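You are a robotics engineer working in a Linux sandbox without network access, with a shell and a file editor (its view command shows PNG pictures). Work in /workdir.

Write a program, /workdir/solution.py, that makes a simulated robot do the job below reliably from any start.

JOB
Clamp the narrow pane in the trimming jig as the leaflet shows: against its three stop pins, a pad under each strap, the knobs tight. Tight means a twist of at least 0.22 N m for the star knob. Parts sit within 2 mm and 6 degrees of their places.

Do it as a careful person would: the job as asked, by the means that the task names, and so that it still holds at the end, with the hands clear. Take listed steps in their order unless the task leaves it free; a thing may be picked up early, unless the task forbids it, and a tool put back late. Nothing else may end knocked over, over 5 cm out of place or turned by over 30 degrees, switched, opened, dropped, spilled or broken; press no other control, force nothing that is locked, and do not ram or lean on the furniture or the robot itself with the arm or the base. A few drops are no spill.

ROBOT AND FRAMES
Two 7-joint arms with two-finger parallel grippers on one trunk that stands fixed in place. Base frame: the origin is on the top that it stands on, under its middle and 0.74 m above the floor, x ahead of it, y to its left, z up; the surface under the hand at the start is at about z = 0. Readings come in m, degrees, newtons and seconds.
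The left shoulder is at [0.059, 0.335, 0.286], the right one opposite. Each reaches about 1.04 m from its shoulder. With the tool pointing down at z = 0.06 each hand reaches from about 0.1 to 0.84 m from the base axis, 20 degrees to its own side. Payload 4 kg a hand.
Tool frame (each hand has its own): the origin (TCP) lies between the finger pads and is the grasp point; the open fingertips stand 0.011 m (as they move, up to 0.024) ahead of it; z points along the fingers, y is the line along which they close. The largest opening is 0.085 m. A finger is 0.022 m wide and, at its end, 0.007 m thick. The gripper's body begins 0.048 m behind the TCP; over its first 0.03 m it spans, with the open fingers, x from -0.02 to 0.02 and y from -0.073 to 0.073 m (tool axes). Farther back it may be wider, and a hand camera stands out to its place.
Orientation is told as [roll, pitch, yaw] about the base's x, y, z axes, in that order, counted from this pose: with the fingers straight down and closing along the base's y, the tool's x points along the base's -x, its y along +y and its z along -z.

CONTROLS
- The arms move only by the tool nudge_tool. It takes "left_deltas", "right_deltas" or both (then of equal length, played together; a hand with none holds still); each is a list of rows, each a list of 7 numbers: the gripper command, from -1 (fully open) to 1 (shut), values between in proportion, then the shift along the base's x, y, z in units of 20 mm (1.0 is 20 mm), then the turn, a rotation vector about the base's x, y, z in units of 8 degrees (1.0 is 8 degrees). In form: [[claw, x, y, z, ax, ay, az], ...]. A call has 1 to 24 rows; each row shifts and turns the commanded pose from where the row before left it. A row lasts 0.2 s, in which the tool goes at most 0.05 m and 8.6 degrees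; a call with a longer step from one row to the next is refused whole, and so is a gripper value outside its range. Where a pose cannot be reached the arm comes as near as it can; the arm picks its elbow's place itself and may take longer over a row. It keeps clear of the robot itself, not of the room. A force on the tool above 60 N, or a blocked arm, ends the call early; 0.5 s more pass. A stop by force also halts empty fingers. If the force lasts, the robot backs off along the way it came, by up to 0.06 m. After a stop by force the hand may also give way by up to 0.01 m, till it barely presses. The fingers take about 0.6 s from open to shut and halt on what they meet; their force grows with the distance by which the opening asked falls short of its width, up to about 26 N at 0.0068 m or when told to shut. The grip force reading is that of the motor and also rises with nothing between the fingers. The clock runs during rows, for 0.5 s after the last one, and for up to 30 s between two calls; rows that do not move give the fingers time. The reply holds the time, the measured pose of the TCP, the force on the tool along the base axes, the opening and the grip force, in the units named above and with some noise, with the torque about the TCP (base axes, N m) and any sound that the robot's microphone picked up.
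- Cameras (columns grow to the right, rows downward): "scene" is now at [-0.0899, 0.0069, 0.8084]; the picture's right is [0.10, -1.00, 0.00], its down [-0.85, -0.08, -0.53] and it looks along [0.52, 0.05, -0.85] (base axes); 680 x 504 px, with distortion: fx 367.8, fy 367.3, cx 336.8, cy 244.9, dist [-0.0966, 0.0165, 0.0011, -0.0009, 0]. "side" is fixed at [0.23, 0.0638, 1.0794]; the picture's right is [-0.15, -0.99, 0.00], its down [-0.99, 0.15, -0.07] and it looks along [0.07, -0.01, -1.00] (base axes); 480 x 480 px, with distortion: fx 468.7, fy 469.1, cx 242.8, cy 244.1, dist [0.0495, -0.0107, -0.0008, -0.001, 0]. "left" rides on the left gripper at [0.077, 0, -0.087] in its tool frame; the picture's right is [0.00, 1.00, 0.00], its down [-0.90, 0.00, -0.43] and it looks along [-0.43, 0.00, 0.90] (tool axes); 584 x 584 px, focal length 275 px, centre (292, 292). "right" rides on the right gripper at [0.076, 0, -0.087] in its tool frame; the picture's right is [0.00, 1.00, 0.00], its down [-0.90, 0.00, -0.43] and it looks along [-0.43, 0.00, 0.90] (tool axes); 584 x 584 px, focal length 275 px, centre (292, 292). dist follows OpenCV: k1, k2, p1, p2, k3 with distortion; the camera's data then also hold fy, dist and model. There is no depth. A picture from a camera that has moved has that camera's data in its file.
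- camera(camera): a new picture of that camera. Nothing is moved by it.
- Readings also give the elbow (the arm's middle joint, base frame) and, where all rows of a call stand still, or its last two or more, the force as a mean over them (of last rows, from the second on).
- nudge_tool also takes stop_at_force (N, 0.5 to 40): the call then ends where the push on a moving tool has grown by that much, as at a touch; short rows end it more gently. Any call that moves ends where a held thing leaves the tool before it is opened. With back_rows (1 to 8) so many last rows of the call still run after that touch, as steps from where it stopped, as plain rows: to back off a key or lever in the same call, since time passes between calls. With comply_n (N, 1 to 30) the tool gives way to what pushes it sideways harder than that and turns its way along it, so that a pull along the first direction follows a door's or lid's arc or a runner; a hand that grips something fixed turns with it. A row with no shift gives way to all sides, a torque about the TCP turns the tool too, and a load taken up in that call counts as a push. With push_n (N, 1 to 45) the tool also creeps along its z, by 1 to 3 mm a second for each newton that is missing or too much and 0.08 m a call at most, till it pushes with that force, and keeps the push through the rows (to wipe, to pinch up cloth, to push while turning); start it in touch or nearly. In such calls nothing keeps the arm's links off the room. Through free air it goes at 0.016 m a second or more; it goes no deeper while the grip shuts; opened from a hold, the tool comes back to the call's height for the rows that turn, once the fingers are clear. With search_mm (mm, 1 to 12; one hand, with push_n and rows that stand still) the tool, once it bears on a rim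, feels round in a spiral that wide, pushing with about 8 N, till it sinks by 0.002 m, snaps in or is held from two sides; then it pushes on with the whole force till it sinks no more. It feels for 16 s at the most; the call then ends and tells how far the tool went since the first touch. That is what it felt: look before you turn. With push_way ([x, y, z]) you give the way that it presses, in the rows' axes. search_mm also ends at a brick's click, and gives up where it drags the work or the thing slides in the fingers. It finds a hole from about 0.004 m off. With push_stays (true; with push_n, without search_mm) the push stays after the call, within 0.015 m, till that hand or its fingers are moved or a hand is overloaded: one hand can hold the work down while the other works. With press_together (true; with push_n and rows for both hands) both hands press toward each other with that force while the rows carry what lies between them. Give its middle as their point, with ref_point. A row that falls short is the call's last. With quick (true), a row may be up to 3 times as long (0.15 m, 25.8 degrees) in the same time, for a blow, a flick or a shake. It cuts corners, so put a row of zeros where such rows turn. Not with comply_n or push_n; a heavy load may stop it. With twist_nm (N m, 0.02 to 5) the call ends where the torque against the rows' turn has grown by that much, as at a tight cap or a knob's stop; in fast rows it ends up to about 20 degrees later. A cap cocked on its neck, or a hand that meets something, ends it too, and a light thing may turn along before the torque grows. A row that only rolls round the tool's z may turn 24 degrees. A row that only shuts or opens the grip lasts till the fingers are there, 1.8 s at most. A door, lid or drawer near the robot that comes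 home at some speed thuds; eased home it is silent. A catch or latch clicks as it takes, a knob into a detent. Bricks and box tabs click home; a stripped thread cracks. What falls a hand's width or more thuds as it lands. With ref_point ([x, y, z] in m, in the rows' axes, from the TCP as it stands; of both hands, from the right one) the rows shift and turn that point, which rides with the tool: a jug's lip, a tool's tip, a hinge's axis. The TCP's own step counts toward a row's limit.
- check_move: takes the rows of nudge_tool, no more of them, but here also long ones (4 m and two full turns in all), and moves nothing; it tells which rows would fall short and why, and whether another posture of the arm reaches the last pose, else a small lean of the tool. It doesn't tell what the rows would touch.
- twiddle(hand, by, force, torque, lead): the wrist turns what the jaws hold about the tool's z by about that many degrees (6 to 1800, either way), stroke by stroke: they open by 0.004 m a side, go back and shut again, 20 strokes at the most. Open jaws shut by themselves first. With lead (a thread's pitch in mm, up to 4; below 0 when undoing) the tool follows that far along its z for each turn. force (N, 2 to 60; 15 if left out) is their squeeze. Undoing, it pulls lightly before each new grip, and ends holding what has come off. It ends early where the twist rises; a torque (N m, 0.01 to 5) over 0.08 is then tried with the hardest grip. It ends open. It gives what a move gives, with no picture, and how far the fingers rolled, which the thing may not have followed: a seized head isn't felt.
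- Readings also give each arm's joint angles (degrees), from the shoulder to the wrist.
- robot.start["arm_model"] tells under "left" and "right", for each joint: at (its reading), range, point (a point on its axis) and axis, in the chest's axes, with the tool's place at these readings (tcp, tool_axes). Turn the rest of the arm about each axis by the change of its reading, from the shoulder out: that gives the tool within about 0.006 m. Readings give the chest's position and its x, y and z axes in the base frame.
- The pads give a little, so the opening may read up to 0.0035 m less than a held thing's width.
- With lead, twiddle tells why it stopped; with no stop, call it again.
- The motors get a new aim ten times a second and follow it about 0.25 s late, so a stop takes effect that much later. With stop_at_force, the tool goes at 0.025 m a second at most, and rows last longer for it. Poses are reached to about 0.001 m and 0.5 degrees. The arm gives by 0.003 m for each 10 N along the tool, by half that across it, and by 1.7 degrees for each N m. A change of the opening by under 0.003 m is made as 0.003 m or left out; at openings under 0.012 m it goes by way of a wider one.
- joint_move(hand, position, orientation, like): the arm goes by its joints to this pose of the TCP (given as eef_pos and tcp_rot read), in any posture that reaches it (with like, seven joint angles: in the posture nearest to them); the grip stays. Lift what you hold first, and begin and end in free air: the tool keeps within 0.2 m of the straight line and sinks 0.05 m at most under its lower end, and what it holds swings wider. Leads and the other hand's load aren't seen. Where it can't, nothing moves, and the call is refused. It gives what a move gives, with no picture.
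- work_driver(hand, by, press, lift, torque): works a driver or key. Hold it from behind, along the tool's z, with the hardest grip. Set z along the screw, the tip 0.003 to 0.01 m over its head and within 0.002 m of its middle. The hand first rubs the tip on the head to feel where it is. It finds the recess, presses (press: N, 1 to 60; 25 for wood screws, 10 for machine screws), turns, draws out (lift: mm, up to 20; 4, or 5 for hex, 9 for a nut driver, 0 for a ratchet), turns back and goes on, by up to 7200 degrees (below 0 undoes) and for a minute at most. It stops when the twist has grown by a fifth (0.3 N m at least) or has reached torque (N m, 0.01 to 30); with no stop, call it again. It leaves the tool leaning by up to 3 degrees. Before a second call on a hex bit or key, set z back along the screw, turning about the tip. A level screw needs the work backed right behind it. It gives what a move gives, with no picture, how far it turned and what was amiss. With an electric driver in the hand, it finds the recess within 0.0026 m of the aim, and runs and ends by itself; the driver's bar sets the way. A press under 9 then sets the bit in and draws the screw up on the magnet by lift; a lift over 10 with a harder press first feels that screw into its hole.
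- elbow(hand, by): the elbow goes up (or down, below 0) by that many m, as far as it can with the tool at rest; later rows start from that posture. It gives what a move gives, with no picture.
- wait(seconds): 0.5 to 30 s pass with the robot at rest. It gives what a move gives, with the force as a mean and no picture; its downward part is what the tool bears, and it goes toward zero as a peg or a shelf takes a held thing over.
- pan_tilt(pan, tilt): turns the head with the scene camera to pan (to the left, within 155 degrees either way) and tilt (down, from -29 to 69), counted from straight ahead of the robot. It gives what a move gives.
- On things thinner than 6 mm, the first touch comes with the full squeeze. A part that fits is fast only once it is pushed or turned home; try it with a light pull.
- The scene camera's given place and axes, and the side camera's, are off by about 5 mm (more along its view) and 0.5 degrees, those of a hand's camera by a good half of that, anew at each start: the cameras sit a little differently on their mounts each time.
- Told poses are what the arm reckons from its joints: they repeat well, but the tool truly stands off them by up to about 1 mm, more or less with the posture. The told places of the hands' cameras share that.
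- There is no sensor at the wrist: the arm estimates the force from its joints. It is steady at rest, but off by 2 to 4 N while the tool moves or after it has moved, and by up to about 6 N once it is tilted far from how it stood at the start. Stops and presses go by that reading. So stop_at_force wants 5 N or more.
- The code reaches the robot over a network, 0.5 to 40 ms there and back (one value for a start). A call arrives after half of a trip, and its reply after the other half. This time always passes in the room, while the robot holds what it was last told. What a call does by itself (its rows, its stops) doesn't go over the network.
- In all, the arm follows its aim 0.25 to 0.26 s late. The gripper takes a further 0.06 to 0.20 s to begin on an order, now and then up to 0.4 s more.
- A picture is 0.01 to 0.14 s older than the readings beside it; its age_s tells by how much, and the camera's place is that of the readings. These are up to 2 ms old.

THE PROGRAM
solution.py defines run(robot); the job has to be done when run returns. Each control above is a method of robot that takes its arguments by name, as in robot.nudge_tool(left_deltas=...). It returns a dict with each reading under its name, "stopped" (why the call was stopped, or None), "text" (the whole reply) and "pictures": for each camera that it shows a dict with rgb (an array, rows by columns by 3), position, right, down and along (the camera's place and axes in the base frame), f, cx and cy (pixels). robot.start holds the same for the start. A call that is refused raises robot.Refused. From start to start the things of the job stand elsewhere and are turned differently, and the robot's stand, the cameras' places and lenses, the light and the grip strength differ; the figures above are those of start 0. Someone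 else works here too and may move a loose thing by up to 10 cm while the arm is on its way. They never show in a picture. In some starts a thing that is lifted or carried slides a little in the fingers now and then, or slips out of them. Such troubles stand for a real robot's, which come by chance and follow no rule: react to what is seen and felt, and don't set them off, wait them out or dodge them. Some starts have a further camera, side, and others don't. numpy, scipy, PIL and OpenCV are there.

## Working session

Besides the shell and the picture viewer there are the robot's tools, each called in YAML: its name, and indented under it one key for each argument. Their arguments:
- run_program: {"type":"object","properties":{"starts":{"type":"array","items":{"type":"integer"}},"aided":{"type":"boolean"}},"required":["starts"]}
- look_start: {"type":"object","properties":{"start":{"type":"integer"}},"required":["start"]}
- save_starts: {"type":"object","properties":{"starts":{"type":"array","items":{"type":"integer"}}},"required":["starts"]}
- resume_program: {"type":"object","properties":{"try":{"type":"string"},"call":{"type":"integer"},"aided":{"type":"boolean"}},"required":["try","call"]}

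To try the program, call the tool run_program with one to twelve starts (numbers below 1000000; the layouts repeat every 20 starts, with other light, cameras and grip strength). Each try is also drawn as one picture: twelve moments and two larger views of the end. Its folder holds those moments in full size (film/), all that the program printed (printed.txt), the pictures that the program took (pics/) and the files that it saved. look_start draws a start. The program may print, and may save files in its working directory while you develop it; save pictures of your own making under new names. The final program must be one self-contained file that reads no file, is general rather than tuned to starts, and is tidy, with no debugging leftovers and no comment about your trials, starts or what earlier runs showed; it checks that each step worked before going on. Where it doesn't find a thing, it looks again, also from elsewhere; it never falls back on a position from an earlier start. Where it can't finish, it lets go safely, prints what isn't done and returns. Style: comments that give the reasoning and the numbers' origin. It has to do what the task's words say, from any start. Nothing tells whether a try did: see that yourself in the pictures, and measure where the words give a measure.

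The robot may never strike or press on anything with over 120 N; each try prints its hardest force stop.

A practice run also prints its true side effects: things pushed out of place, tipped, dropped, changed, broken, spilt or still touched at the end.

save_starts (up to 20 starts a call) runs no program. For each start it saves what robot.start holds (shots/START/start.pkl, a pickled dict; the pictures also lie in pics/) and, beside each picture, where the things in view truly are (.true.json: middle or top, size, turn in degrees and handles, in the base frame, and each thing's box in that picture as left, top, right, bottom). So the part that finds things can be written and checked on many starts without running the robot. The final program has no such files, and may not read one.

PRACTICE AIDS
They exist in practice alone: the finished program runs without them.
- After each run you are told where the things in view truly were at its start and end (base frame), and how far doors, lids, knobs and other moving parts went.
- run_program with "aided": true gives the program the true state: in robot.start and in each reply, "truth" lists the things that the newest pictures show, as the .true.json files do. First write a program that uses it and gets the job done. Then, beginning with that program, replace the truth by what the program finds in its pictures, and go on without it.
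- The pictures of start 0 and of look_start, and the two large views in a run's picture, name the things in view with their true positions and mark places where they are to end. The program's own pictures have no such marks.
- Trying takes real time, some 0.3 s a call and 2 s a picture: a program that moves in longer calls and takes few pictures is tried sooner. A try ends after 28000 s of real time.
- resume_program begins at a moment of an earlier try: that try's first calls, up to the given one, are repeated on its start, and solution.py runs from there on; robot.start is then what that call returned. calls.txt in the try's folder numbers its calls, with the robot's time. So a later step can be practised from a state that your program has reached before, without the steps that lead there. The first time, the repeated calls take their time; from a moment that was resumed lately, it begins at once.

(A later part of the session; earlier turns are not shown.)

```bash
cd /workdir; cat dev/p4_arm.py dev/p5_hand.py dev/p6_world.py
```

```text
# ----------------------------------------------------------------------------
# The arm's posture.  The robot finds the exact joint angles itself; this model
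# (a ball shoulder, an elbow, a ball wrist) only chooses among postures and
# foresees the way between two of them.
# ----------------------------------------------------------------------------
def joint_turns(angles, axis):
    c, s = np.cos(np.radians(angles)), np.sin(np.radians(angles))
    i, j = (0, 1) if axis == "z" else (2, 0)
    R = np.tile(np.eye(3), (len(angles), 1, 1))
    R[:, i, i], R[:, j, j], R[:, j, i], R[:, i, j] = c, c, s, -s
    return R


def ball_angles(R, flipped):
    """The turns about z, y and z that make up rotations; there are two such sets."""
    angles = np.degrees(np.c_[np.arctan2(R[:, 1, 2], R[:, 0, 2]), np.arccos(np.clip(R[:, 2, 2], -1, 1)),
                              np.arctan2(R[:, 2, 1], -R[:, 2, 0])])
    return wrap(angles * (1, -1, 1) + (180, 0, 180)) if flipped else angles


class Arm:
    def __init__(self, model, chest):
        # With all joints at zero the arm stands straight up, its axes along z and y in turn.
        T, points, axes = np.eye(4), [], []
        for point, axis, angle in zip(1000 * np.array(model["point"]), np.array(model["axis"]), model["at"]):
            points.append(apply(T, point) + chest)
            axes.append(T[:3, :3] @ axis)
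            T = T @ pose(point) @ pose(turn=-angle * unit(axis)) @ pose(-point)
        tcp = apply(T, 1000 * np.array(model["tcp"])) + chest
        self.shoulder = (points[1] + points[5]) / 2 * (1, 1, 0) + points[1] * EZ
        self.upper, self.fore, self.hand = np.diff([points[1][2], points[3][2], points[5][2], tcp[2]])
        self.signs = np.sign([axis[1] + axis[2] for axis in axes])
        self.tool = (T[:3, :3] @ np.array(model["tool_axes"]).T).round()
        self.low, self.high = np.array(model["range"], float).T
        self.outward = np.sign(self.shoulder[1])

    def chain(self, joints):
        """Elbows, wrists and tool poses for rows of joint angles."""
        angles = np.atleast_2d(joints) * self.signs
        frames = list(itertools.accumulate((joint_turns(angles[:, k], "zy"[k % 2]) for k in range(7)), np.matmul))
        elbow = self.shoulder + self.upper * frames[2][:, :, 2]
        wrist = elbow + self.fore * frames[3][:, :, 2]
        tools = np.tile(np.eye(4), (len(angles), 1, 1))
        tools[:, :3, :3], tools[:, :3, 3] = frames[6] @ self.tool, wrist + self.hand * frames[6][:, :, 2]
        return elbow, wrist, tools

    def solve(self, T, swings, flipped=False):
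        """Joint angles for a tool pose, with the elbow swung outward from straight up by swings."""
        reach = T[:3, 3] - self.hand * T[:3, 2] - self.shoulder
        way, far = unit(reach), norm(reach)
        cos = np.clip((self.upper ** 2 + far ** 2 - self.fore ** 2) / (2 * self.upper * far), -1, 1)
        up = unit(EZ - way[2] * way)
        swings = np.radians(swings)[:, None]
        upper = cos * way + np.sqrt(1 - cos ** 2 + 1e-9) * (np.cos(swings) * up + np.sin(swings) * self.outward * np.cross(up, way))
        fore = unit(reach - self.upper * upper)
        hinge = unit(np.cross(upper, fore))
        R = np.stack([np.cross(hinge, upper), hinge, upper], -1)
        bend = np.degrees(np.arccos(np.clip((upper * fore).sum(1), -1, 1)))
        rest = (R @ joint_turns(bend, "y")).transpose(0, 2, 1) @ T[:3, :3] @ self.tool.T
        return np.c_[ball_angles(R, flipped), bend, ball_angles(rest, False)] * self.signs

    def strain(self, joints):
        """How awkward postures are: near a joint's end, stretched, twisted, or with two
        axes nearly in line, where a small move of the tool needs a large one of the joints."""
        joints = np.atleast_2d(joints)
        room = np.minimum(joints - self.low, self.high - joints)
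        room[:, 3] = np.minimum(self.high[3] - joints[:, 3] + 3, joints[:, 3] - 14)
        cost = (np.maximum(1 - room / 30, 0) ** 2 * 4).sum(1)
        cost += (np.maximum(1 - np.abs(joints[:, [1, 5]]) / 25, 0) ** 2 * (1.5, 3)).sum(1)
        cost += (np.maximum(np.abs(joints[:, [2, 4]]) - 75, 0) ** 2).sum(1) / 900
        return np.where(room.min(1) < 6, np.inf, cost)

    def links(self, joints):
        """Solids round the column under the shoulder, the upper arm and the forearm."""
        (elbow,), (wrist,), _ = self.chain(joints)
        return [rod(self.shoulder * (1, 1, 0), self.shoulder, 54), rod(self.shoulder, elbow, 56), rod(elbow, wrist, 54)]


# ----------------------------------------------------------------------------
# One hand: moving it, gripping, and looking through its camera.
# ----------------------------------------------------------------------------
DOWN = pose(turn=(0, 180, 0))  # the tool at rest: fingers down, closing along the base's y


class Trouble(Exception):
    """A step didn't work out; the job looks at how things stand and tries again."""


class Hand:
    def __init__(self, side, robot, readings):
        self.side, self.robot, self.readings = side, robot, readings
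        self.arm = Arm(robot.start["arm_model"][side], 1000 * np.array(readings["chest position"]))
        self.aim = self.tool         # rows count from the commanded pose, not the reached one
        self.asked = self.opening
        self.mount = None            # the camera's true pose in its told frame
        self.load = self.grasp = None  # the thing held, and its pose in the tool's frame

    def reading(self, name):
        return np.array(self.readings[f"{self.side}_{name}"], float)

    @property
    def tool(self):
        T = pose(1000 * self.reading("eef_pos"))
        T[:3, :3] = Rotation.from_euler("xyz", self.reading("tcp_rot"), degrees=True).as_matrix() @ DOWN[:3, :3]
        return T

    @property
    def joints(self):
        return self.reading("joint angles")

    @property
    def opening(self):
        return 1000 * float(self.reading("opening"))

    @property
    def force(self):
        return self.reading("wrist_force")

    def solids(self):
        tool = self.tool
        return [solid.moved(tool) for solid in hand_solids(self.opening)] + self.arm.links(self.joints)

    def note(self, reply):
        self.readings.update(reply)
        return reply

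    def rows(self, target, step, still=0):
        shift, turn = target[:3, 3] - self.aim[:3, 3], turn_of(target @ inv(self.aim))
        count = int(np.ceil(max(norm(shift) / step, norm(turn) / 6, 1)))
        claw = float(np.clip(1 - 2 * self.asked / OPEN, -1, 1))
        return [[claw, *map(float, shift / count / 20), *map(float, turn / count / 8)]] * count + [[claw] + [0.0] * 6] * still

    def move(self, target, step=20.0, still=0, **options):
        """Go straight to a pose in rows of step mm.  Returns why the move was stopped, or None."""
        rows = self.rows(target, step, still)
        for first in range(0, len(rows), 24):
            reply = self.note(self.robot.nudge_tool(**{f"{self.side}_deltas": rows[first:first + 24]}, **options))
            if reply["stopped"]:
                self.aim = self.tool
                return reply["stopped"]
        self.aim = target
        # The arm gives 0.3 mm a newton at most, so a larger miss means that it fell short.
        if norm(self.tool[:3, 3] - target[:3, 3]) > 4 + 0.3 * norm(self.force) or options.keys() & {"push_n", "comply_n"}:
            self.aim = self.tool
            return None if options.keys() & {"push_n", "comply_n"} else "fell short"
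        return None

    def shift(self, by, **options):
        return self.move(pose(by) @ self.aim, **options)

    def settle(self, target, point, within=0.3, tries=6):
        """Bring a point (tool's frame) to where it would be at the target pose.  The joints
        stick by up to 1 mm, so the aim is corrected by what is still missing."""
        for _ in range(tries):
            miss = apply(target, point) - apply(self.tool, point)
            twist = turn_of(target @ inv(self.tool))
            print("      settle", miss.round(2), twist.round(2))
            if norm(miss[:2]) < within and abs(miss[2]) < 1 and norm(twist) < 0.6:
                return
            about = pose(apply(self.aim, point))
            if self.move(pose(miss) @ about @ pose(turn=twist * (norm(twist) > 0.4)) @ inv(about) @ self.aim,
                         step=8, still=1, stop_at_force=10):
                raise Trouble("the hand met something while lining up")

    def grip(self, opening):
        self.asked = opening
        self.move(self.aim)

    def hop(self, target, joints):
        roll, pitch, yaw = Rotation.from_matrix(target[:3, :3] @ DOWN[:3, :3].T).as_euler("xyz", degrees=True)
        reply = self.note(self.robot.joint_move(
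            hand=self.side, position=[float(v) / 1000 for v in target[:3, 3]],
            orientation=[float(roll), float(pitch), float(yaw)], like=[float(v) for v in joints]))
        print("      hop", target[:3, 3].round(), joints.round(), "off", (self.joints - joints).round(), (self.tool[:3, 3] - target[:3, 3]).round(1), reply["t"])
        self.aim = self.tool if reply["stopped"] else target
        if reply["stopped"]:
            raise Trouble(f"the {self.side} arm was stopped on its way: {reply['stopped']}")


# ----------------------------------------------------------------------------
# The bench as it was last seen, and the ways across it.
# ----------------------------------------------------------------------------
SWINGS = np.array([15.0, 5, 25, 35, 50, -5, -15, -25, -40])
CARRY = 52.0  # fingers and loads travel this high: 12 mm over a pin that stands in its block


class Bench:
    def __init__(self, robot):
        self.robot = robot
        self.readings = dict(robot.start)
        self.hands = [Hand(side, robot, self.readings) for side in ("left", "right")]
        self.jig = self.leaflet = None
        self.clutter, self.things = [], []

    def other(self, hand):
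        return self.hands[hand is self.hands[0]]

    # ---- what stands where ----

    def fixtures(self):
        return ((JIG.placed(self.jig) if self.jig is not None else [])
                + (LEAFLET.placed(self.leaflet) if self.leaflet is not None else []) + self.clutter)

    def standing(self, but=None):
        return self.fixtures() + [solid for thing in self.things if thing is not but for solid in thing.solids]

    def loose(self, kind):
        return sorted((thing for thing in self.things if thing.kind is kind and thing.seat is None),
                      key=lambda thing: -thing.quality - thing.score)

    def floors(self, kind, rest, point):
        """The heights on which a part may stand at a point."""
        if kind is PIN and rest is PIN.rests[0]:
            for block in self.loose(BLOCK):
                if min(norm((apply(block.T, (0, y, 0)) - point)[:2]) for y in BLOCK_HOLES) < 18:
                    return [20 - SHANK]
        return [0.0]

    def look(self, hand=None):
        """A picture from a hand's camera, or from the head's."""
        name = hand.side if hand else "scene"
        blockers = list(TRUNK)
        for each in self.hands:
            if each is hand:
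                blockers += [s.moved(hand.tool) for s in finger_solids(round(hand.opening)) + [PALM]]
                blockers += hand.arm.links(hand.joints)[:1]
            else:
                blockers += each.solids()
        view = View(self.robot.camera(camera=name)["pictures"][name], blockers)
        if hand and hand.mount is not None:
            view.frame = view.told @ hand.mount
        return view

    def notice(self, view):
        """Bring the loose things that a picture takes in up to date."""
        known = self.fixtures() + [s for thing in self.things if thing.seat is not None for s in thing.solids]
        known += [s for hand in self.hands if hand.load for s in hand.load.kind.shape.placed(hand.tool @ hand.grasp)]
        blocks = []
        for kind in KINDS:
            found = [thing for thing in find_parts(view, kind, known + (blocks if kind is not PIN else []), self.floors)
                     if thing.quality > 0.55 and thing.quality + thing.score > 1.25]
            for old in self.loose(kind):
                leeway = 0.03 * (old.distance + norm(old.middle - view.eye))
                twin = min(found, key=lambda thing: norm(thing.middle - old.middle), default=None)
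                apart = norm(twin.middle - old.middle) if twin else np.inf
                if apart < leeway / 2 and old.distance < 0.6 * twin.distance:
                    found.remove(twin)  # the earlier, nearer sight of it is the better one
                elif apart < 10 + leeway or self.plainly_shows(view, old, known):
                    self.things.remove(old)
            self.things += found
            (blocks if kind is BLOCK else known).extend(s for thing in self.loose(kind) for s in thing.solids)

    @staticmethod
    def plainly_shows(view, thing, known):
        outline = apply(thing.ground, np.vstack(patch(thing.rest.half, thing.rest.height, 4)))
        return (norm((thing.middle - view.eye)[:2]) < view.eye[2] and norm(thing.middle - view.eye) < 1.5 * thing.distance + 150
                and view.sees(outline, known).mean() > 0.8)

    def refit_jig(self, view, hand):
        """The jig as this hand sees it from where it is, which takes out the arm's own error."""
        hiding = [s for thing in self.things for s in thing.solids]
        if hand.load:
            hiding += hand.load.kind.shape.placed(hand.tool @ hand.grasp)
        T, quality = fit([view], JIG, self.jig, (1, 1, 0.3, 0, 0, 0.2), others=hiding)
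        print("      jig", (T[:3, 3] - self.jig[:3, 3]).round(2), round(heading(T[:, 0]), 2), round(quality, 2))
        return T if quality > 0.25 else self.jig

    # ---- postures and ways ----

    def room(self, hand, joints, tools):
        """The least gap of an arm, in a row of postures, to the robot's other parts and the leaflet."""
        elbows, wrists, _ = hand.arm.chain(joints)
        shares = np.linspace(0, 1, 8)[:, None, None]
        links = np.vstack([(elbows + shares * (wrists - elbows)).reshape(-1, 3),
                           (elbows + 0.6 * shares * (hand.arm.shoulder - elbows)).reshape(-1, 3)])
        skin = np.vstack([solid.points for solid in hand_solids(hand.opening)] + [solid.wire[::3] for solid in WRIST])
        skin = (skin @ tools[:, :3, :3].transpose(0, 2, 1) + tools[:, None, :3, 3]).reshape(-1, 3)
        body = TRUNK + self.other(hand).solids()
        body = [s for s in body if (s.low < np.maximum(skin.max(0), links.max(0)) + 100).all()
                and (s.high > np.minimum(skin.min(0), links.min(0)) - 100).all()]
        if self.leaflet is not None:
            body += LEAFLET.placed(self.leaflet)
        gaps = [min(solid.gap(links).min() - 54, solid.gap(skin).min()) for solid in body]
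        return min(gaps + [hand.arm.links(joints[0])[0].gap(skin).min(), links[:, 2].min() - 130])

    def posture(self, hand, *targets):
        """The easiest posture at the first of some tool poses that also serves for the
        others, and its cost; (None, inf) where there is none."""
        options = []
        for flipped in (False, True):
            sets = np.array([hand.arm.solve(T, SWINGS, flipped) for T in targets])
            cost = np.max([hand.arm.strain(joints) for joints in sets], 0) + np.abs(SWINGS - 15) / 40
            cost[np.abs(sets - sets[0]).max((0, 2)) > 60] = np.inf
            options += zip(cost, sets.transpose(1, 0, 2))
        for cost, joints in sorted(options, key=lambda option: option[0])[:5]:
            if cost < np.inf:
                room = self.room(hand, joints, np.array(targets))
                if room > 15:
                    return joints[0], cost + max(40 - room, 0) / 10
        return None, np.inf

    def hops(self, hand, target, joints, vias):
        """Poses and postures along straight legs, close enough that moving by the joints
        keeps near the line.  The last joint turns evenly, so it never has to pass its end."""
        start, first = hand.tool, hand.joints
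        line = [start[:3, 3], *vias, target[:3, 3]]
        places = [a + (b - a) * k / count for a, b in zip(line, line[1:])
                  for count in [int(norm(b - a) / 170) + 1] for k in range(1, count + 1)]
        hops = [(start, first)]
        for k, place in enumerate(places[:-1]):
            share = (k + 1) / len(places)
            wish = hops[-1][1] + (joints - hops[-1][1]) / (len(places) - k)
            axis = unit(start[:3, 2] + share * (target[:3, 2] - start[:3, 2]))
            T = pose(place, angle_between(-EZ, axis) * unit(np.cross(-EZ, axis))) @ DOWN
            sets = np.vstack([hand.arm.solve(T, SWINGS, flipped) for flipped in (False, True)])
            sets[:, 6] = wish[6]
            cost = hand.arm.strain(sets) + np.abs(sets - wish).sum(1) / 60
            if cost.min() == np.inf:
                return None
            T[:3, :3] = hand.arm.chain(sets[cost.argmin()])[2][0, :3, :3]
            hops.append((T, sets[cost.argmin()]))
        return hops + [(target, joints)]

    def is_free(self, hand, hops):
        """Whether the hand, its load and the arm pass everything on these hops."""
        path, tools = [], []
        for (Ta, a), (Tb, b) in zip(hops, hops[1:]):
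            shares = np.linspace(0, 1, int(norm(Tb[:3, 3] - Ta[:3, 3]) / 12 + np.abs(b - a).max() / 8) + 2)[:, None]
            joints = a + shares * (b - a)
            T = hand.arm.chain(joints)[2]
            T[:, :3, 3] += (1 - shares) * (Ta[:3, 3] - T[0, :3, 3]) + shares * (Tb[:3, 3] - T[-1, :3, 3])
            path.append(joints)
            tools.append(T)
        path, tools = np.vstack(path), np.vstack(tools)
        skin = [solid.wire[::2] for solid in hand_solids(hand.opening)]
        if hand.load:
            skin += [solid.wire for solid in hand.load.kind.shape.placed(hand.grasp)]
        skin = np.vstack(skin) @ tools[:, :3, :3].transpose(0, 2, 1) + tools[:, None, :3, 3]
        # The ends are where they are; the way between may not come nearer than they do.
        if skin[..., 2].min() < min(CARRY - 6, skin[[0, -1], :, 2].min() - 2):
            return False
        low = skin[skin[..., 2] < 95]
        for solid in self.standing():
            near = low[((low > solid.low - 8) & (low < solid.high + 8)).all(1)]
            if len(near) and solid.gap(near).min() < min(8, solid.gap(skin[[0, -1]]).min() - 1):
                return False
        ends = self.room(hand, path[[0, -1]], tools[[0, -1]])
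        return self.room(hand, path, tools) > min(30, ends - 5)

    def travel(self, hand, target, joints=None):
        """Take a hand through free air to a pose, by the shortest and lowest way that is free."""
        if joints is None:
            joints, _ = self.posture(hand, target)
            if joints is None:
                raise Trouble(f"the {hand.side} arm has no posture for {target[:3, 3].round()}")
        a, b = hand.tool[:3, 3], target[:3, 3]
        level = max(a[2], b[2])
        ways = [[]] + [[np.r_[a[:2], z], np.r_[b[:2], z]] for z in (level + 15, level + 45)]
        ways += [[np.array([x, y, z])] for x in (220.0, 320, 420) for y in np.arange(-700.0, 701, 100) for z in (level + 10, level + 90)]
        ways += [[np.r_[a[:2], z], *via, np.r_[b[:2], z]] for z in (230, 350)
                 for via in [[]] + [[np.array([380, y, z])] for y in (-400, 0, 400)]]
        refusals = 0
        for vias in sorted(ways, key=lambda vias: np.linalg.norm(np.diff([a, *vias, b], axis=0), axis=1).sum() + 40 * len(vias))[:70]:
            hops = self.hops(hand, target, joints, vias)
            if hops and self.is_free(hand, hops):
                try:
                    for hop in hops[1:]:
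                        hand.hop(*hop)
                    return
                except self.robot.Refused as refusal:
                    print("      refused", refusal)
                    refusals += 1
                    if refusals > 3:
                        break
        raise Trouble(f"the {hand.side} arm found no free way to {b.round()}")

    def park(self, hand):
        """Out to its own side, above everything on the bench and clear of the other arm's work."""
        place = hand.arm.shoulder + (230, 330 * hand.arm.outward, 50)
        if norm(hand.tool[:3, 3] - place) > 30:
            self.go_any_yaw(hand, place)

    def go_any_yaw(self, hand, place):
        options = []
        for yaw in range(0, 360, 30):
            T = flat(*place, yaw) @ DOWN
            joints, cost = self.posture(hand, T)
            if joints is not None:
                options.append((cost + abs(joints[6] - hand.joints[6]) / 200, yaw, T, joints))
        if not options:
            raise Trouble(f"the {hand.side} arm can't reach {np.round(place)}")
        self.travel(hand, *min(options)[2:])

    def calibrate(self, hand):
        """The camera sits some 3 mm and 0.3 degrees off its told place.  Seen with the wrist
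        at four turns, the jig stays put only under the camera's true place."""
        self.park(self.other(hand))
        self.go_any_yaw(hand, apply(self.jig, (0, 0, 135)))
        traces = []
        turns = np.array([-135, -45, 45, 135]) * (1 if hand.joints[6] < 0 else -1)
        for turn in turns:
            joints = np.r_[hand.joints[:6], turn]
            hand.hop(hand.aim @ pose(turn=(0, 0, (turn - hand.joints[6]) * hand.arm.signs[6])), joints)
            hand.move(hand.aim, still=1)
            view = self.look(hand)
            T = self.jig if traces else find_jig(view)
            if T is not None:
                T, _ = best_move(view, JIG, T, level_moves(T[:3, 3], spread_of(10, 1.5), spread_of(10, 1.5), spread_of(1, 0.5)))
                T, quality = fit([view], JIG, T, (5, 5, 5, 1, 1, 1), reaches=(5, 3, 2, 1.2, 1))
                print("      cal view", T[:3, 3].round(1), round(quality, 2))
                if quality > 0.5:
                    traces.append(Trace(view, JIG, T).match(1))
                    self.jig = flat(*T[:2, 3], PLATE, heading(T[:, 0]))
        if len(traces) < 3:
            raise Trouble(f"the {hand.side} camera didn't see the jig well enough")

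        def poses(x):
            return pose(x[:3], x[3:6]), self.jig @ flat(x[6], x[7], 0, x[8])

        def misfit(x):
            mount, jig = poses(x)
            return np.concatenate([t.misfit(inv(t.view.told @ mount) @ jig) for t in traces])

        x = np.zeros(9)
        for scale in (20, 3, 0.5, 0.5):
            x = robust_step(misfit, np.concatenate([t.weight * t.trust for t in traces]), x, (4, 4, 4, 0.5, 0.5, 0.5, 9, 9, 3), scale)
        print("   cal", hand.side, x.round(2), np.median(np.abs(misfit(x))).round(2), poses(x)[1][:3, 3].round(2))
        if np.median(np.abs(misfit(x))) > 0.6:
            raise Trouble(f"the {hand.side} camera's views of the jig don't agree")
        hand.mount, self.jig = poses(x)
```

```bash
cd /workdir; cat dev/p7_job.py dev/p8_dev.py; cat runs/004_start0/printed.txt
```

```text
# ----------------------------------------------------------------------------
# The job.
# ----------------------------------------------------------------------------
# How each kind is gripped when upright: the part's point between the fingers, the height of
# the fingertips over its underside, the width, and the turns about z at which it may be taken.
GRIPS = {
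    PIN: ((0, 0, 25), 17.0, 18.0, range(0, 360, 30)),
    PANE: ((0, 0, 6), 2.0, 54.0, (90, 270)),
    PAD: ((0, 0, 8), 5.5, 28.0, (90, 270)),
    STRAP: ((-2, 0, 7), 2.0, 22.0, (0, 180)),
    KNOB: ((0, 0, 16), 9.0, 31.0, range(0, 360, 60)),
}
IN_HAND = (3, 0.3, 3, 0.5, 8, 0.5)


class Job:
    def __init__(self, robot):
        self.robot, self.bench = robot, Bench(robot)

    def get_ready(self):
        bench = self.bench
        for hand in bench.hands:
            hand.move(raised(hand.aim, max(340 - hand.aim[2, 3], 0)))
        for hand in sorted(bench.hands, key=lambda hand: -abs(hand.tool[1, 3])):
            bench.park(hand)
        bench.readings.update(self.robot.pan_tilt(pan=0, tilt=62))
        view = bench.look()
        bench.jig, bench.leaflet = find_jig(view), find_leaflet(view)
        bench.clutter = find_clutter(view, bench.fixtures())
        seen = bench.jig
        for hand in bench.hands[::-1]:
            bench.calibrate(hand)
        view.frame = pose((bench.jig - seen)[:3, 3] * (1, 1, 0)) @ view.frame
        bench.leaflet = find_leaflet(view)
        bench.notice(view)
        for t in bench.things: print("   ", t.kind.name, t.rest.name, t.middle.round(), round(t.score, 2), round(t.quality, 2))

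    def grasps(self, thing):
        point, tips, width, yaws = GRIPS[thing.kind]
        for yaw in yaws:
            yield inv(flat(point[0], point[1], tips + tip_reach(width), yaw) @ DOWN), width

    def plan_pick(self, thing):
        bench, options = self.bench, []
        others = bench.standing(thing)
        for grasp, width in self.grasps(thing):
            T = thing.T @ inv(grasp)
            gap = clearance([s.moved(T) for s in hand_solids(width + 10)], others, 10)
            if gap > 1:
                for hand in bench.hands:
                    joints, cost = bench.posture(hand, raised(T, 80), T)
                    if joints is not None:
                        cost += (10 - gap) / 3 + np.abs(joints - hand.joints).sum() / 400
                        options.append((cost, len(options), hand, grasp, width, joints))
        if not options:
            raise Trouble(f"no hand can get at the {thing.kind.name}")
        return min(options)[2:]

    def pick(self, kind):
        bench = self.bench
        thing = [t for t in bench.loose(kind) if t.rest is kind.rests[0]][0]
        for _ in range(4):
            hand, grasp, width, joints = self.plan_pick(thing)
            bench.park(bench.other(hand))
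            bench.travel(hand, raised(thing.T @ inv(grasp), 80), joints)
            hand.grip(OPEN)
            high = bench.look(hand)
            bench.notice(high)
            was, thing = thing, min(bench.loose(kind), key=lambda t: norm(t.middle - thing.middle))
            print("   seen", kind.name, thing.rest.name, thing.middle.round(1), round(heading(thing.T[:, 0]), 1), round(thing.quality, 2))
            if norm(thing.middle - was.middle) < 25:
                break
        grasp = min((g for g, _ in self.grasps(thing)), key=lambda g: norm(turn_of(thing.T @ inv(g) @ inv(hand.tool))))
        hand.asked = width + 12
        hand.move(raised(thing.T @ inv(grasp), 25), still=1)
        low = bench.look(hand)
        T, quality = fit([high, low], kind.shape, thing.T, (5, 5, 2, 0, 0, 5 * (kind is not PIN)), others=bench.standing(thing))
        print("   two views", (T - thing.T)[:3, 3].round(2), round(quality, 2))
        thing.T = T
        target = T @ inv(grasp)
        print("   down", hand.move(target, step=8, stop_at_force=8))
        hand.settle(target, (0, 0, 15), 0.5, 3)
        hand.grip(0)
        hand.move(hand.aim, still=1)
        print("   gripped", hand.opening, hand.reading("grip_force"), hand.force)
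        bench.things.remove(thing)
        hand.load, hand.grasp = thing, inv(hand.tool) @ thing.T
        self.check_load(hand, bench.look(hand))
        hand.shift((0, 0, CARRY + 4 - thing.T[2, 3]), step=12, still=1)
        self.check_load(hand, bench.look(hand))
        return hand

    def check_load(self, hand, view):
        tool, thing = hand.tool, hand.load
        T, quality = fit([view], thing.kind.shape, tool @ hand.grasp, IN_HAND, tool @ pose((0, 0, 18)))
        change = inv(tool) @ T @ inv(hand.grasp)
        print("      load", (apply(change, (0, 0, 18)) - (0, 0, 18)).round(2), turn_of(change).round(2), round(quality, 2), hand.opening)
        hand.grasp = inv(tool) @ T

    def bring(self, hand, seat, height, turns):
        """Carry the load to over its seat; returns the seat turned as the load will be put."""
        bench, options = self.bench, []
        others = bench.standing()
        for yaw in turns:
            goal = seat @ flat(0, 0, 0, yaw)
            T = bench.jig @ goal @ inv(hand.grasp)
            gap = clearance([s.moved(T) for s in hand_solids(hand.opening + 8)], others, 8)
            joints, cost = bench.posture(hand, raised(T, height), T)
            if gap > -1 and joints is not None:
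                options.append((cost + (8 - gap) / 3 + abs(joints[6] - hand.joints[6]) / 300, yaw, goal, raised(T, height), joints))
        _, _, goal, T, joints = min(options)
        bench.travel(hand, T, joints)
        hand.move(hand.aim, still=1)
        self.check_load(hand, bench.look(hand))
        return goal

    def line_up(self, hand, goal, height):
        bench = self.bench
        hand.move(raised(bench.jig @ goal @ inv(hand.grasp), height + 4), step=10, still=1)
        view = bench.look(hand)
        self.check_load(hand, view)
        target = bench.refit_jig(view, hand) @ goal @ inv(hand.grasp)
        hand.settle(raised(target, height), hand.grasp[:3, 3])
        return target

    def report(self, hand, target, tag):
        print("   ", tag, (apply(hand.tool, hand.grasp[:3, 3]) - apply(target, hand.grasp[:3, 3])).round(2), "F", hand.force, hand.reading("torque"), hand.opening, hand.readings["stopped"], [l for l in hand.readings["text"].split("\n") if not l.startswith(("t:", "left", "right", "chest", "head"))])

    def let_go(self, hand, seat, by=8):
        bench, thing = self.bench, hand.load
        thing.T, thing.seat = hand.tool @ hand.grasp, seat
        hand.grip(hand.opening + by)
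        hand.load = None
        bench.things.append(thing)
        hand.move(raised(hand.aim, 120 - hand.aim[2, 3]), step=12)
        hand.grip(OPEN)
        view = bench.look(hand)
        jig = bench.refit_jig(view, hand)
        T, quality = fit([view], thing.kind.shape, thing.T, (3, 3, 0.3, 0, 0, 5), others=bench.standing(thing))
        print("   seated", thing.kind.name, (inv(jig @ seat) @ T)[:3, 3].round(2), round(heading((inv(jig) @ T)[:, 0]), 1), round(quality, 2))
        thing.T = T

    def run(self):
        self.get_ready()
        for hole in HOLES:
            hand = self.pick(PIN)
            seat = flat(*hole, -SHANK)
            goal = self.bring(hand, seat, 52, range(0, 360, 15))
            target = self.line_up(hand, goal, SHANK + 2)
            hand.shift((0, 0, -6), step=2, stop_at_force=6); self.report(hand, target, "in")
            hand.shift((0, 0, target[2, 3] - hand.tool[2, 3] - 1.5), step=3, stop_at_force=8); self.report(hand, target, "home")
            self.let_go(hand, seat)
        hand = self.pick(PANE)
        goal = self.bring(hand, flat(2.5, -2.5), 60, (0, 180))
        target = self.line_up(hand, goal, 23)
        hand.shift((0, 0, -22.5), step=4, stop_at_force=8); self.report(hand, target, "down")
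        hand.shift((-3.2, 3.2, 0), step=1, stop_at_force=10); self.report(hand, target, "against")
        hand.shift((0, 0, -1.2), step=1); self.report(hand, target, "rest")
        self.let_go(hand, flat(0, 0))
        for _, y in STUDS:
            hand = self.pick(PAD)
            seat = flat(0, y, GLASS)
            goal = self.bring(hand, seat, 50, (0, 180))
            target = self.line_up(hand, goal, 5)
            hand.shift((0, 0, -7), step=2, stop_at_force=6); self.report(hand, target, "down")
            self.let_go(hand, seat, 6)
        for stud in STUDS:
            hand = self.pick(STRAP)
            seat = flat(*stud, HEEL)
            goal = self.bring(hand, seat, 45, (0,))
            target = self.line_up(hand, goal, STUD_TOP - HEEL + 2)
            hand.shift((0, 0, -8), step=2, stop_at_force=6); self.report(hand, target, "on")
            hand.shift((0, 0, target[2, 3] - hand.tool[2, 3] - 1.5), step=4, stop_at_force=8); self.report(hand, target, "home")
            self.let_go(hand, seat)
        for stud in STUDS:
            hand = self.pick(KNOB)
            seat = flat(*stud, STUD_TOP)
            goal = self.bring(hand, seat, 20, range(0, 360, 30))
            target = self.line_up(hand, goal, 2)
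            hand.shift((0, 0, -6), step=1, stop_at_force=6); self.report(hand, target, "on")
            for _ in range(6):
                r = hand.note(self.robot.twiddle(hand=hand.side, by=720, lead=1.25, torque=0.3)); hand.aim = hand.tool
                self.report(hand, target, "twiddle"); print(hand.joints)
                self.bench.look(hand)
            hand.asked = hand.opening
            self.let_go(hand, flat(*stud, STRAP_TOP))
        for hand in self.bench.hands:
            self.bench.park(hand)


def run(robot):
    Job(robot).run()


# ---- development only ----
import pickle, time
_run = run
class Recorder:
    def __init__(s, robot):
        s.r, s.start, s.Refused, s.log, s.last, s.n = robot, robot.start, robot.Refused, [], dict(robot.start), 0
    def __getattr__(s, name):
        def call(**kw):
            s.n += 1
            r = getattr(s.r, name)(**kw)
            s.last.update(r)
            if name == 'camera':
                s.log.append(dict(n=s.n, cam=kw['camera'], read={k: v for k, v in s.last.items() if k not in ('pictures', 'text', 'arm_model')}))
                print('      [pic %d call %d]' % (len(s.log) - 1, s.n))
            return r
        return call
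def run(robot):
    np.set_printoptions(suppress=True, linewidth=200)
    rec = Recorder(robot); t0 = time.time(); c0 = time.process_time()
    try: _run(rec)
    finally:
        pickle.dump(dict(log=rec.log, arm_model=robot.start.get('arm_model')), open('log.pkl', 'wb'))
        print('real %.0f cpu %.0f' % (time.time() - t0, time.process_time() - c0))
      hop [368. 363. 339.] [-86.  16. -99. 101.  16.  82. 147.] off [ 6.  2.  6. -2.  2.  0. -0.] [0.2 0.3 0.3] 6.2
      hop [329. 513. 337.] [-107.   16.  -92.   99.   17.   82.  140.] off [ 5.  3.  4. -2.  3.  1. -2.] [-0.2 -0.  -0. ] 7.9
      hop [290. 662. 336.] [-88.  16. -44.  87.  11.  82. 133.] off [ 2.  1.  2. -1.  1.  0.  0.] [ 0.1  0.5 -0.5] 10.6
      hop [ 409. -240.  339.] [ -8.   8. -27.  93.   4.  80. 138.] off [ 2.  0.  3. -0. -0. -0.  1.] [-0.5 -0.1  0.2] 12.4
      hop [ 370. -381.  338.] [-90.  10. -92. 100.  10.  80. 136.] off [ 8.  2.  9. -2.  2. -0.  1.] [ 0.2  0.1 -0.1] 16.4
      hop [ 330. -521.  337.] [-103.   10.  -80.   98.   10.   80.  135.] off [ 5.  3.  4. -2.  3.  0. -1.] [-0.4 -0.1  0. ] 17.8
      hop [ 290. -662.  336.] [-88.  16. -44.  87.  11.  82. 133.] off [ 2.  1.  2. -1.  0.  0.  1.] [0.1 0.1 0.2] 20.0
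      [pic 0 call 11]
      hop [ 303. -511.  301.] [-116.   17.  -98.  108.   17.   75.  135.] off [ 6.  2.  6. -2.  3.  0. -0.] [-0.5 -0.4 -0. ] 26.9
      hop [ 316. -360.  265.] [-93. -18. -68. 119. -17.  69. 137.] off [ 2.  6. -2. -2.  6. -2. -6.] [ 0.2 -0.5  0.5] 29.2
      hop [ 329. -208.  230.] [-40.  12. -75. 118.  13.  60. 139.] off [ 3.  3.  3. -1.  3.  0. -1.] [-0.6 -0.1 -0.1] 32.2
      hop [342. -57. 194.] [  6.  27. -55. 106.  25.  60. 140.] off [ 0.  2.  0. -1.  1.  0. -0.] [-0.1  0.2  0.4] 34.9
      hop [354.  94. 158.] [ 41.  38. -24.  84.  16.  61. 142.] off [-1.  1. -2. -0.  1.  0. -1.] [-0.4  0.1 -0.4] 37.1
      hop [354.  94. 158.] [ 40.  38. -25.  84.  17.  61. 135.] off [ 0.  0.  0.  0.  0. -0.  0.] [-0.2 -0.1 -0.3] 38.1
      [pic 1 call 19]
      cal view [355.8  99.3  18.4] 0.88
      hop [354.  94. 158.] [ 40.  38. -25.  84.  17.  61.  45.] off [ 0.  0.  0. -0. -0.  0. -0.] [-0.2 -0.1  0. ] 45.1
      [pic 2 call 22]
      cal view [354.7  98.4  18.4] 0.87
      hop [354.  94. 158.] [ 40.  38. -25.  84.  17.  61. -45.] off [ 1. -0.  1.  0. -1. -0.  1.] [ 0.1 -0.2 -0.3] 51.4
      [pic 3 call 25]
      cal view [353.7  99.8  18.4] 0.92
      hop [354.  94. 158.] [  41.   38.  -24.   84.   16.   61. -135.] off [ 0. -0.  0.  0.  0. -0. -0.] [ 0.  -0.  -0.4] 57.9
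      [pic 4 call 28]
      cal view [355.  100.7  18.5] 0.9
   cal right [ 0.26 -0.9  -1.94 -0.18  0.09 -0.08 -0.23 -1.15  0.12] 0.16 [354.79  99.55  20.  ]
      hop [342. -57. 194.] [  17.   22.  -37.  106.   16.   57. -135.] off [ 2.  0.  3. -0. -1. -1.  2.] [-0.4 -0.7 -0.1] 60.9
      hop [ 329. -208.  229.] [ -17.    5.  -45.  118.    4.   58. -136.] off [-0.  1.  0. -1.  1. -0.  1.] [-0.4 -0.5  0.3] 63.1
      hop [ 316. -360.  265.] [ -50.   -5.  -40.  119.   -4.   65. -136.] off [ 3.  1.  4. -1.  1. -0. -0.] [-0.8  0.1 -0.3] 65.2
      hop [ 303. -511.  300.] [-137.  -17.  -82.  108.  -17.   75. -136.] off [-7. -1. -2. -2. -1.  1.  4.] [ 0.2 -0.5 -0.1] 70.1
      hop [ 290. -662.  336.] [ -88.   16.  -44.   87.   11.   82. -137.] off [ 3.  1.  4. -1. -1. -0.  1.] [-0.  -0.1 -0.7] 73.4
      hop [306. 522. 290.] [-111.   17.  -92.  108.   18.   74.  131.] off [ 6.  2.  6. -2.  2.  0. -0.] [-0.1  0.1 -0.3] 76.3
      hop [322. 381. 245.] [ -95.   18. -102.  120.   19.   65.  128.] off [ 6.  2.  7. -1.  3.  0. -0.] [-0.3 -0.2 -0.5] 77.8
      hop [339. 240. 200.] [-45.  20. -80. 122.  24.  57. 126.] off [ 3.  3.  3. -2.  3.  1. -1.] [ 0.3 -0.6 -0.4] 80.5
      hop [355. 100. 155.] [ 12.  24. -36. 113.  18.  49. 123.] off [-1.  1. -1. -1.  1.  0. -0.] [ 0.1 -0.3 -0.2] 83.6
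      hop [355. 100. 155.] [ 10.  25. -37. 112.  19.  49. 135.] off [-1.  0. -2.  0.  1. -0. -1.] [-0.4 -0.2 -0.2] 84.9
      [pic 5 call 40]
      cal view [350.8 100.8  19.4] 0.89
      hop [355. 100. 155.] [  9.  25. -38. 112.  20.  49.  45.] off [ 1. -0.  2. -0. -1.  0.  1.] [-0.2  0.1 -0.2] 91.7
      [pic 6 call 43]
      cal view [353.1  96.1  19.3] 0.91
      hop [355. 100. 155.] [ 10.  25. -37. 112.  19.  49. -45.] off [ 0.  0.  0. -0. -0.  0.  0.] [ 0.3  0.1 -0.2] 98.2
      [pic 7 call 46]
      cal view [358.   98.6  19.5] 0.95
      hop [355. 100. 155.] [  11.   25.  -36.  112.   19.   49. -135.] off [ 1. -0.  1.  0. -0. -1.  0.] [ 0.  -0.3 -0.3] 104.6
      [pic 8 call 49]
      cal view [355.6 103.   19.6] 0.89
   cal left [-0.38  3.66  1.13  0.03 -0.01  0.12 -1.15 -3.4  -0.11] 0.16 [354.41  99.61  20.  ]
    pin block upright [407. 372.  19.] 0.83 0.91
    pane upright [205. 266.   7.] 0.98 0.62
    stop pin upright [342. 266.  24.] 0.78 0.93
    stop pin upright [469. 416.  24.] 0.72 0.92
    stop pin upright [626. 271.  24.] 0.69 0.95
    star knob upright [ 346. -220.   18.] 1.0 0.76
    star knob upright [ 251. -294.   18.] 0.94 0.81
    pad upright [ 265. -183.   11.] 1.0 0.88
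    pad upright [215.  68.  11.] 1.0 0.85
    strap upright [426. -91.  10.] 0.96 0.88
    strap upright [307. -61.  10.] 0.96 0.73
      hop [348. 182. 138.] [  -5.   21.  -41.  123.   20.   42. -132.] off [ 3. -0.  5. -1. -2. -1.  3.] [0.3 0.2 0.7] 109.6
      hop [342. 266. 121.] [ -21.   20.  -43.  130.   23.   37. -128.] off [ 2.  0.  4. -1. -1. -1.  3.] [-0.2  0.5 -0.1] 111.0
      [pic 9 call 53]
   seen stop pin upright [340.8 264.8  24. ] 0.0 0.93
      [pic 10 call 55]
   two views [-0.21  0.    0.46] 0.88
   down None
      settle [0.68 0.02 0.28] [ 0.2 -0.3 -0.2]
      settle [-0.48 -0.11 -0.82] [-0.3  0.3  0.3]
   gripped 17.6 25.9 [0.  0.1 0. ]
      [pic 11 call 60]
      load [-0.63 -0.14  1.14] [-0.11  0.56  0.  ] 0.95 17.6
      [pic 12 call 62]
      load [ 0.13 -0.   -0.06] [-0.08 -0.39  0.  ] 0.96 17.6
      hop [356. 184. 101.] [   1.   26.  -34.  125.   25.   36. -127.] off [-2.  2. -2. -1.  3.  0. -2.] [ 0.1 -0.6  0.4] 122.0
      [pic 13 call 65]
      load [-0.56 -0.2   0.32] [ 0.01 -0.02  0.01] 0.97 17.6
      [pic 14 call 67]
      load [ 0.39 -0.16  0.08] [-0.01  0.59  0.01] 0.96 17.6
      jig [-0.51  0.14 -0.3 ] -0.33 0.76
      settle [-0.5  -0.11 -4.08] [-0.39  0.2  -0.01]
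      settle [-0.3  -0.41 -0.58] [-0.39  0.2  -0.01]
      settle [-0.08 -0.35  0.8 ] [ 0.08 -0.34 -0.01]
      settle [ 0.24 -0.33 -0.29] [ 0.1  -0.25 -0.01]
      settle [0.14 0.67 0.01] [ 0.1  -0.25 -0.01]
      settle [ 0.14 -0.33  0.01] [ 0.1  -0.25 -0.01]
    in [ 0.26 -0.27 10.19] F [ 0.7  1.6 -1. ] [-0.21  0.02  0.05] 17.6 None []
    home [ 0.26 -0.27 -0.71] F [0.5 1.6 0.1] [-0.17  0.08  0.09] 17.6 None []
      [pic 15 call 79]
      jig [-0.31 -0.01 -0.24] -0.33 0.91
   seated stop pin [ 0.2  -0.54 -0.77] -15.0 0.97
      hop [420. 300. 131.] [ -21.   25.  -35.  117.   20.   44. -119.] off [ 0.  1.  1. -1.  0. -0.  1.] [0.8 0.5 0.3] 138.6
      hop [523. 286. 126.] [ -11.   35.  -26.   98.   18.   52. -113.] off [ 2.  0.  3. -1. -2. -0.  2.] [ 0.1 -0.6 -0.5] 140.2
      hop [626. 271. 121.] [  -5.   46.  -20.   75.   16.   62. -108.] off [-0.  0.  0. -0. -0. -1.  1.] [-0.4 -0.1 -0.7] 141.9
      [pic 16 call 84]
   seen stop pin upright [622.3 269.6  24. ] 0.0 0.95
      [pic 17 call 86]
   two views [ 0.09  0.08 -0.07] 0.92
   down None
      settle [-0.13 -0.04 -0.26] [ 0.2 -0.2  0. ]
   gripped 18.0 25.1 [ 2.2 -1.1 -1.5]
      [pic 18 call 90]
      load [-0.82 -0.82  1.08] [-0.03  2.44  0.  ] 0.9 18.0
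      [pic 19 call 92]
      load [ 0.75  0.39 -1.28] [-0.11 -1.95 -0.01] 0.92 18.0
      hop [521. 285. 103.] [ -10.   37.  -25.   99.   19.   48. -106.] off [ 2. -0.  4. -0. -3. -1.  3.] [-0.5  0.2  0.4] 151.9
      hop [420. 300. 110.] [ -19.   27.  -32.  118.   21.   40. -106.] off [ 2.  0.  4. -1. -2. -0.  3.] [0.3 0.2 0.7] 153.5
      hop [370. 225. 105.] [  -8.   25.  -35.  125.   23.   37. -105.] off [ 1.  0.  3. -1. -1. -0.  2.] [-0.  -0.3  0.1] 154.6
      hop [319. 150. 100.] [   8.   25.  -35.  127.   24.   35. -104.] off [-0.  1. -0. -1.  1.  0. -0.] [ 0.2 -0.5  0.2] 156.0
      [pic 20 call 98]
      load [-0.95 -0.32  0.83] [-0.02 -0.34  0.  ] 0.96 18.0
      [pic 21 call 100]
      load [ 0.28  0.05 -0.12] [ 0.04  0.56 -0.  ] 0.92 18.0
      jig [-0.14 -0.07  0.  ] -0.33 0.85
      settle [-0.25  0.26 -4.25] [-0.14  0.31  0.06]
      settle [-0.3  -0.99 -0.15] [-0.21  0.24  0.06]
      settle [-0.3   0.11  0.25] [-0.21  0.24  0.06]
      settle [0.9  0.11 0.25] [-0.21  0.24  0.06]
      settle [-0.45 -0.04 -0.75] [-0.14  0.31  0.06]
      settle [-0.3  -0.19  0.65] [-0.21  0.24  0.06]
    in [-0.75 -0.46 10.35] F [ 1.5  0.1 -1.5] [0.08 0.05 0.04] 18.0 None []
    home [-0.55 -0.36 -1.15] F [-0.1  0.1 -1.3] [ 0.08 -0.07 -0.03] 18.0 stopped in row 4 (left hand): the force on the tool changed by as much as was asked; the commanded pose now lies on the row's line, as far along as the tool got ["stopped in row 4 (left hand): the force on the tool changed by as much as was asked; the commanded pose now lies on the row's line, as far along as the tool got"]
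      [pic 22 call 112]
      jig [-0.11  0.03  0.06] -0.33 0.88
   seated stop pin [-0.52 -0.41 -1.18] -45.1 0.96
      hop [393. 282. 121.] [-19.  24. -36. 122.  21.  40. -99.] off [-1.  1. -1. -1.  1.  0. -1.] [ 0.1  0.1 -0.4] 173.1
      hop [468. 414. 121.] [-32.  31. -29. 108.  20.  46. -98.] off [ 1.  1.  2. -1. -1. -0.  2.] [ 0.3  0.6 -0. ] 174.4
      [pic 23 call 116]
   seen stop pin upright [467.2 414.5  24. ] 0.0 0.96
      [pic 24 call 118]
   two views [0.   0.38 0.98] 0.06
   down None
      settle [ 0.19 -0.41  0.3 ] [ 0.2 -0.   0.1]
   gripped 0.0 20.6 [-0.4  0.9 -0.9]
      [pic 25 call 122]
      load [ 0.37 -0.    0.19] [ 0.    0.99 -0.  ] 0.01 0.0
      [pic 26 call 124]
      load [-0.22 -0.   -0.11] [ 0.   -0.57  0.  ] 0.0 0.0
      hop [417. 293.  98.] [-17.  28. -31. 120.  23.  38. -97.] off [ 1.  0.  2. -1. -0. -0.  1.] [-0.4  0.   0.1] 183.9
      hop [368. 172.  99.] [  3.  27. -32. 122.  23.  37. -98.] off [-0.  1.  1. -1.  0. -0.  0.] [ 0.  -0.2  0.3] 185.5
      hop [318.  50.  99.] [ 26.  30. -29. 116.  22.  40. -98.] off [ 1.  1.  1. -1.  1. -0. -0.] [-0.4 -0.5 -0.4] 187.2
      [pic 27 call 129]
      load [-0.18 -0.   -0.1 ] [ 0.   -0.46  0.  ] 0.0 0.0
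      [pic 28 call 131]
      load [ 1.   -0.    0.48] [ 0.    2.57 -0.  ] 0.04 0.0
      jig [ 0.25 -0.24  0.03] -0.32 0.85
      settle [-1.48 -1.39 -3.78] [-1.15  2.02 -0.12]
      settle [-0.57  0.13  0.04] [-0.18  0.51 -0.12]
      settle [0.12 0.12 0.04] [-0.18 -0.3   0.3 ]
    in [-0.92  0.58  9.66] F [ 0.   0.9 -0.7] [ 0.06 -0.13  0.15] 0.0 None []
    home [-0.72  0.28 -1.64] F [-0.8  0.6  0. ] [ 0.08 -0.28  0.16] 0.0 None []
      [pic 29 call 139]
      jig [ 0.22 -0.15 -0.04] -0.31 0.88
   seated stop pin [-2.01  0.76 -1.56] -60.3 0.13
real 139 cpu 14
Traceback (most recent call last):
  File "solution.py", line 1430, in run
    try: _run(rec)
         ~~~~^^^^^
  File "solution.py", line 1408, in run
    Job(robot).run()
    ~~~~~~~~~~~~~~^^
  File "solution.py", line 1369, in run
    hand = self.pick(PANE)
  File "solution.py", line 1279, in pick
    hand, grasp, width, joints = self.plan_pick(thing)
                                 ~~~~~~~~~~~~~~^^^^^^^
  File "solution.py", line 1272, in plan_pick
    raise Trouble(f"no hand can get at the {thing.kind.name}")
<run_path>.Trouble: no hand can get at the pane
```

```bash
cd /workdir; ls runs/004_start0 runs/004_start0/pics runs/004_start0/film; cat dev/mont.py; cat runs/004_start0/calls.txt | sed -n 110,124p | cut -c1-250
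```

```text
runs/004_start0:
calls.txt
film
film.png
log.pkl
pics
printed.txt
solution.py

runs/004_start0/film:
00_0s.png
01_18s.png
02_27s.png
03_45s.png
04_63s.png
05_76s.png
06_98s.png
07_111s.png
08_131s.png
09_156s.png
10_174s.png
11_198s.png

runs/004_start0/pics:
000_left.json
000_left.png
000_right.json
000_right.png
000_scene.json
000_scene.png
000_side.json
000_side.png
014_scene.json
014_scene.png
025_right.json
025_right.png
029_right.json
029_right.png
033_right.json
033_right.png
037_right.json
037_right.png
053_left.json
053_left.png
057_left.json
057_left.png
061_left.json
061_left.png
065_left.json
065_left.png
070_left.json
070_left.png
072_left.json
072_left.png
078_left.json
078_left.png
080_left.json
080_left.png
083_left.json
083_left.png
086_left.json
086_left.png
099_left.json
099_left.png
105_left.json
105_left.png
107_left.json
107_left.png
112_left.json
112_left.png
114_left.json
114_left.png
121_left.json
121_left.png
123_left.json
123_left.png
136_left.json
136_left.png
141_left.json
141_left.png
143_left.json
143_left.png
147_left.json
147_left.png
149_left.json
149_left.png
155_left.json
155_left.png
157_left.json
157_left.png
166_left.json
166_left.png
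import sys, cv2, numpy as np
# usage: mont.py out cols scale [crop=x0,y0,x1,y1] [rot] [gain=g] files...
a=sys.argv[1:]; out=a[0]; cols=int(a[1]); sc=float(a[2]); a=a[3:]; crop=None; rot=False; gain=1
while a[0].startswith(('crop=','rot','gain=')):
    if a[0].startswith('crop='): crop=list(map(int,a[0][5:].split(',')))
    elif a[0].startswith('gain='): gain=float(a[0][5:])
    else: rot=True
    a=a[1:]
ims=[]
for f in a:
    i=cv2.imread(f)
    if crop: i=i[crop[1]:crop[3],crop[0]:crop[2]]
    if rot: i=i[::-1,::-1]
    i=cv2.resize(i,None,fx=sc,fy=sc,interpolation=cv2.INTER_CUBIC if sc>=1 else cv2.INTER_AREA)
    i=np.clip(i*gain,0,255).astype(np.uint8)
    cv2.putText(i,f.split('/')[-1][:-4],(3,12),0,0.4,(0,255,255),1)
    ims.append(i)
H=max(i.shape[0] for i in ims); W=max(i.shape[1] for i in ims)
ims=[cv2.copyMakeBorder(i,0,H-i.shape[0],0,W-i.shape[1],0) for i in ims]
while len(ims)%cols: ims.append(np.zeros_like(ims[0]))
cv2.imwrite(out,np.vstack([np.hstack(ims[k:k+cols]) for k in range(0,len(ims),cols)]))
110 169.6 s nudge_tool
111 170.9 s nudge_tool
112 170.9 s camera
113 173.1 s joint_move
114 174.4 s joint_move
115 175.1 s nudge_tool
116 175.1 s camera
117 177.1 s nudge_tool
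118 177.1 s camera
119 178.6 s nudge_tool
120 179.6 s nudge_tool
121 180.5 s nudge_tool
122 180.5 s camera
123 182.2 s nudge_tool
124 182.2 s camera
```

View /workdir/start0/pics/000_scene.png

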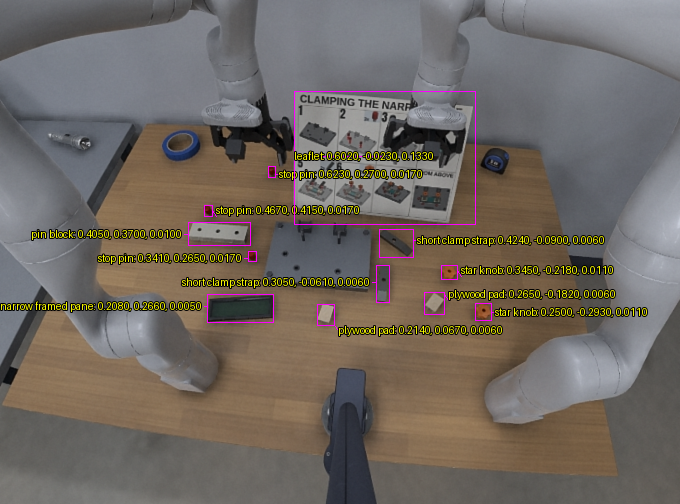

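```bash
cd /workdir; P=runs/004_start0/pics; python3 dev/mont.py /tmp/m.png 2 1.0 $P/141_left.png $P/143_left.png $P/147_left.png $P/149_left.png
```

```text
(no output)
```

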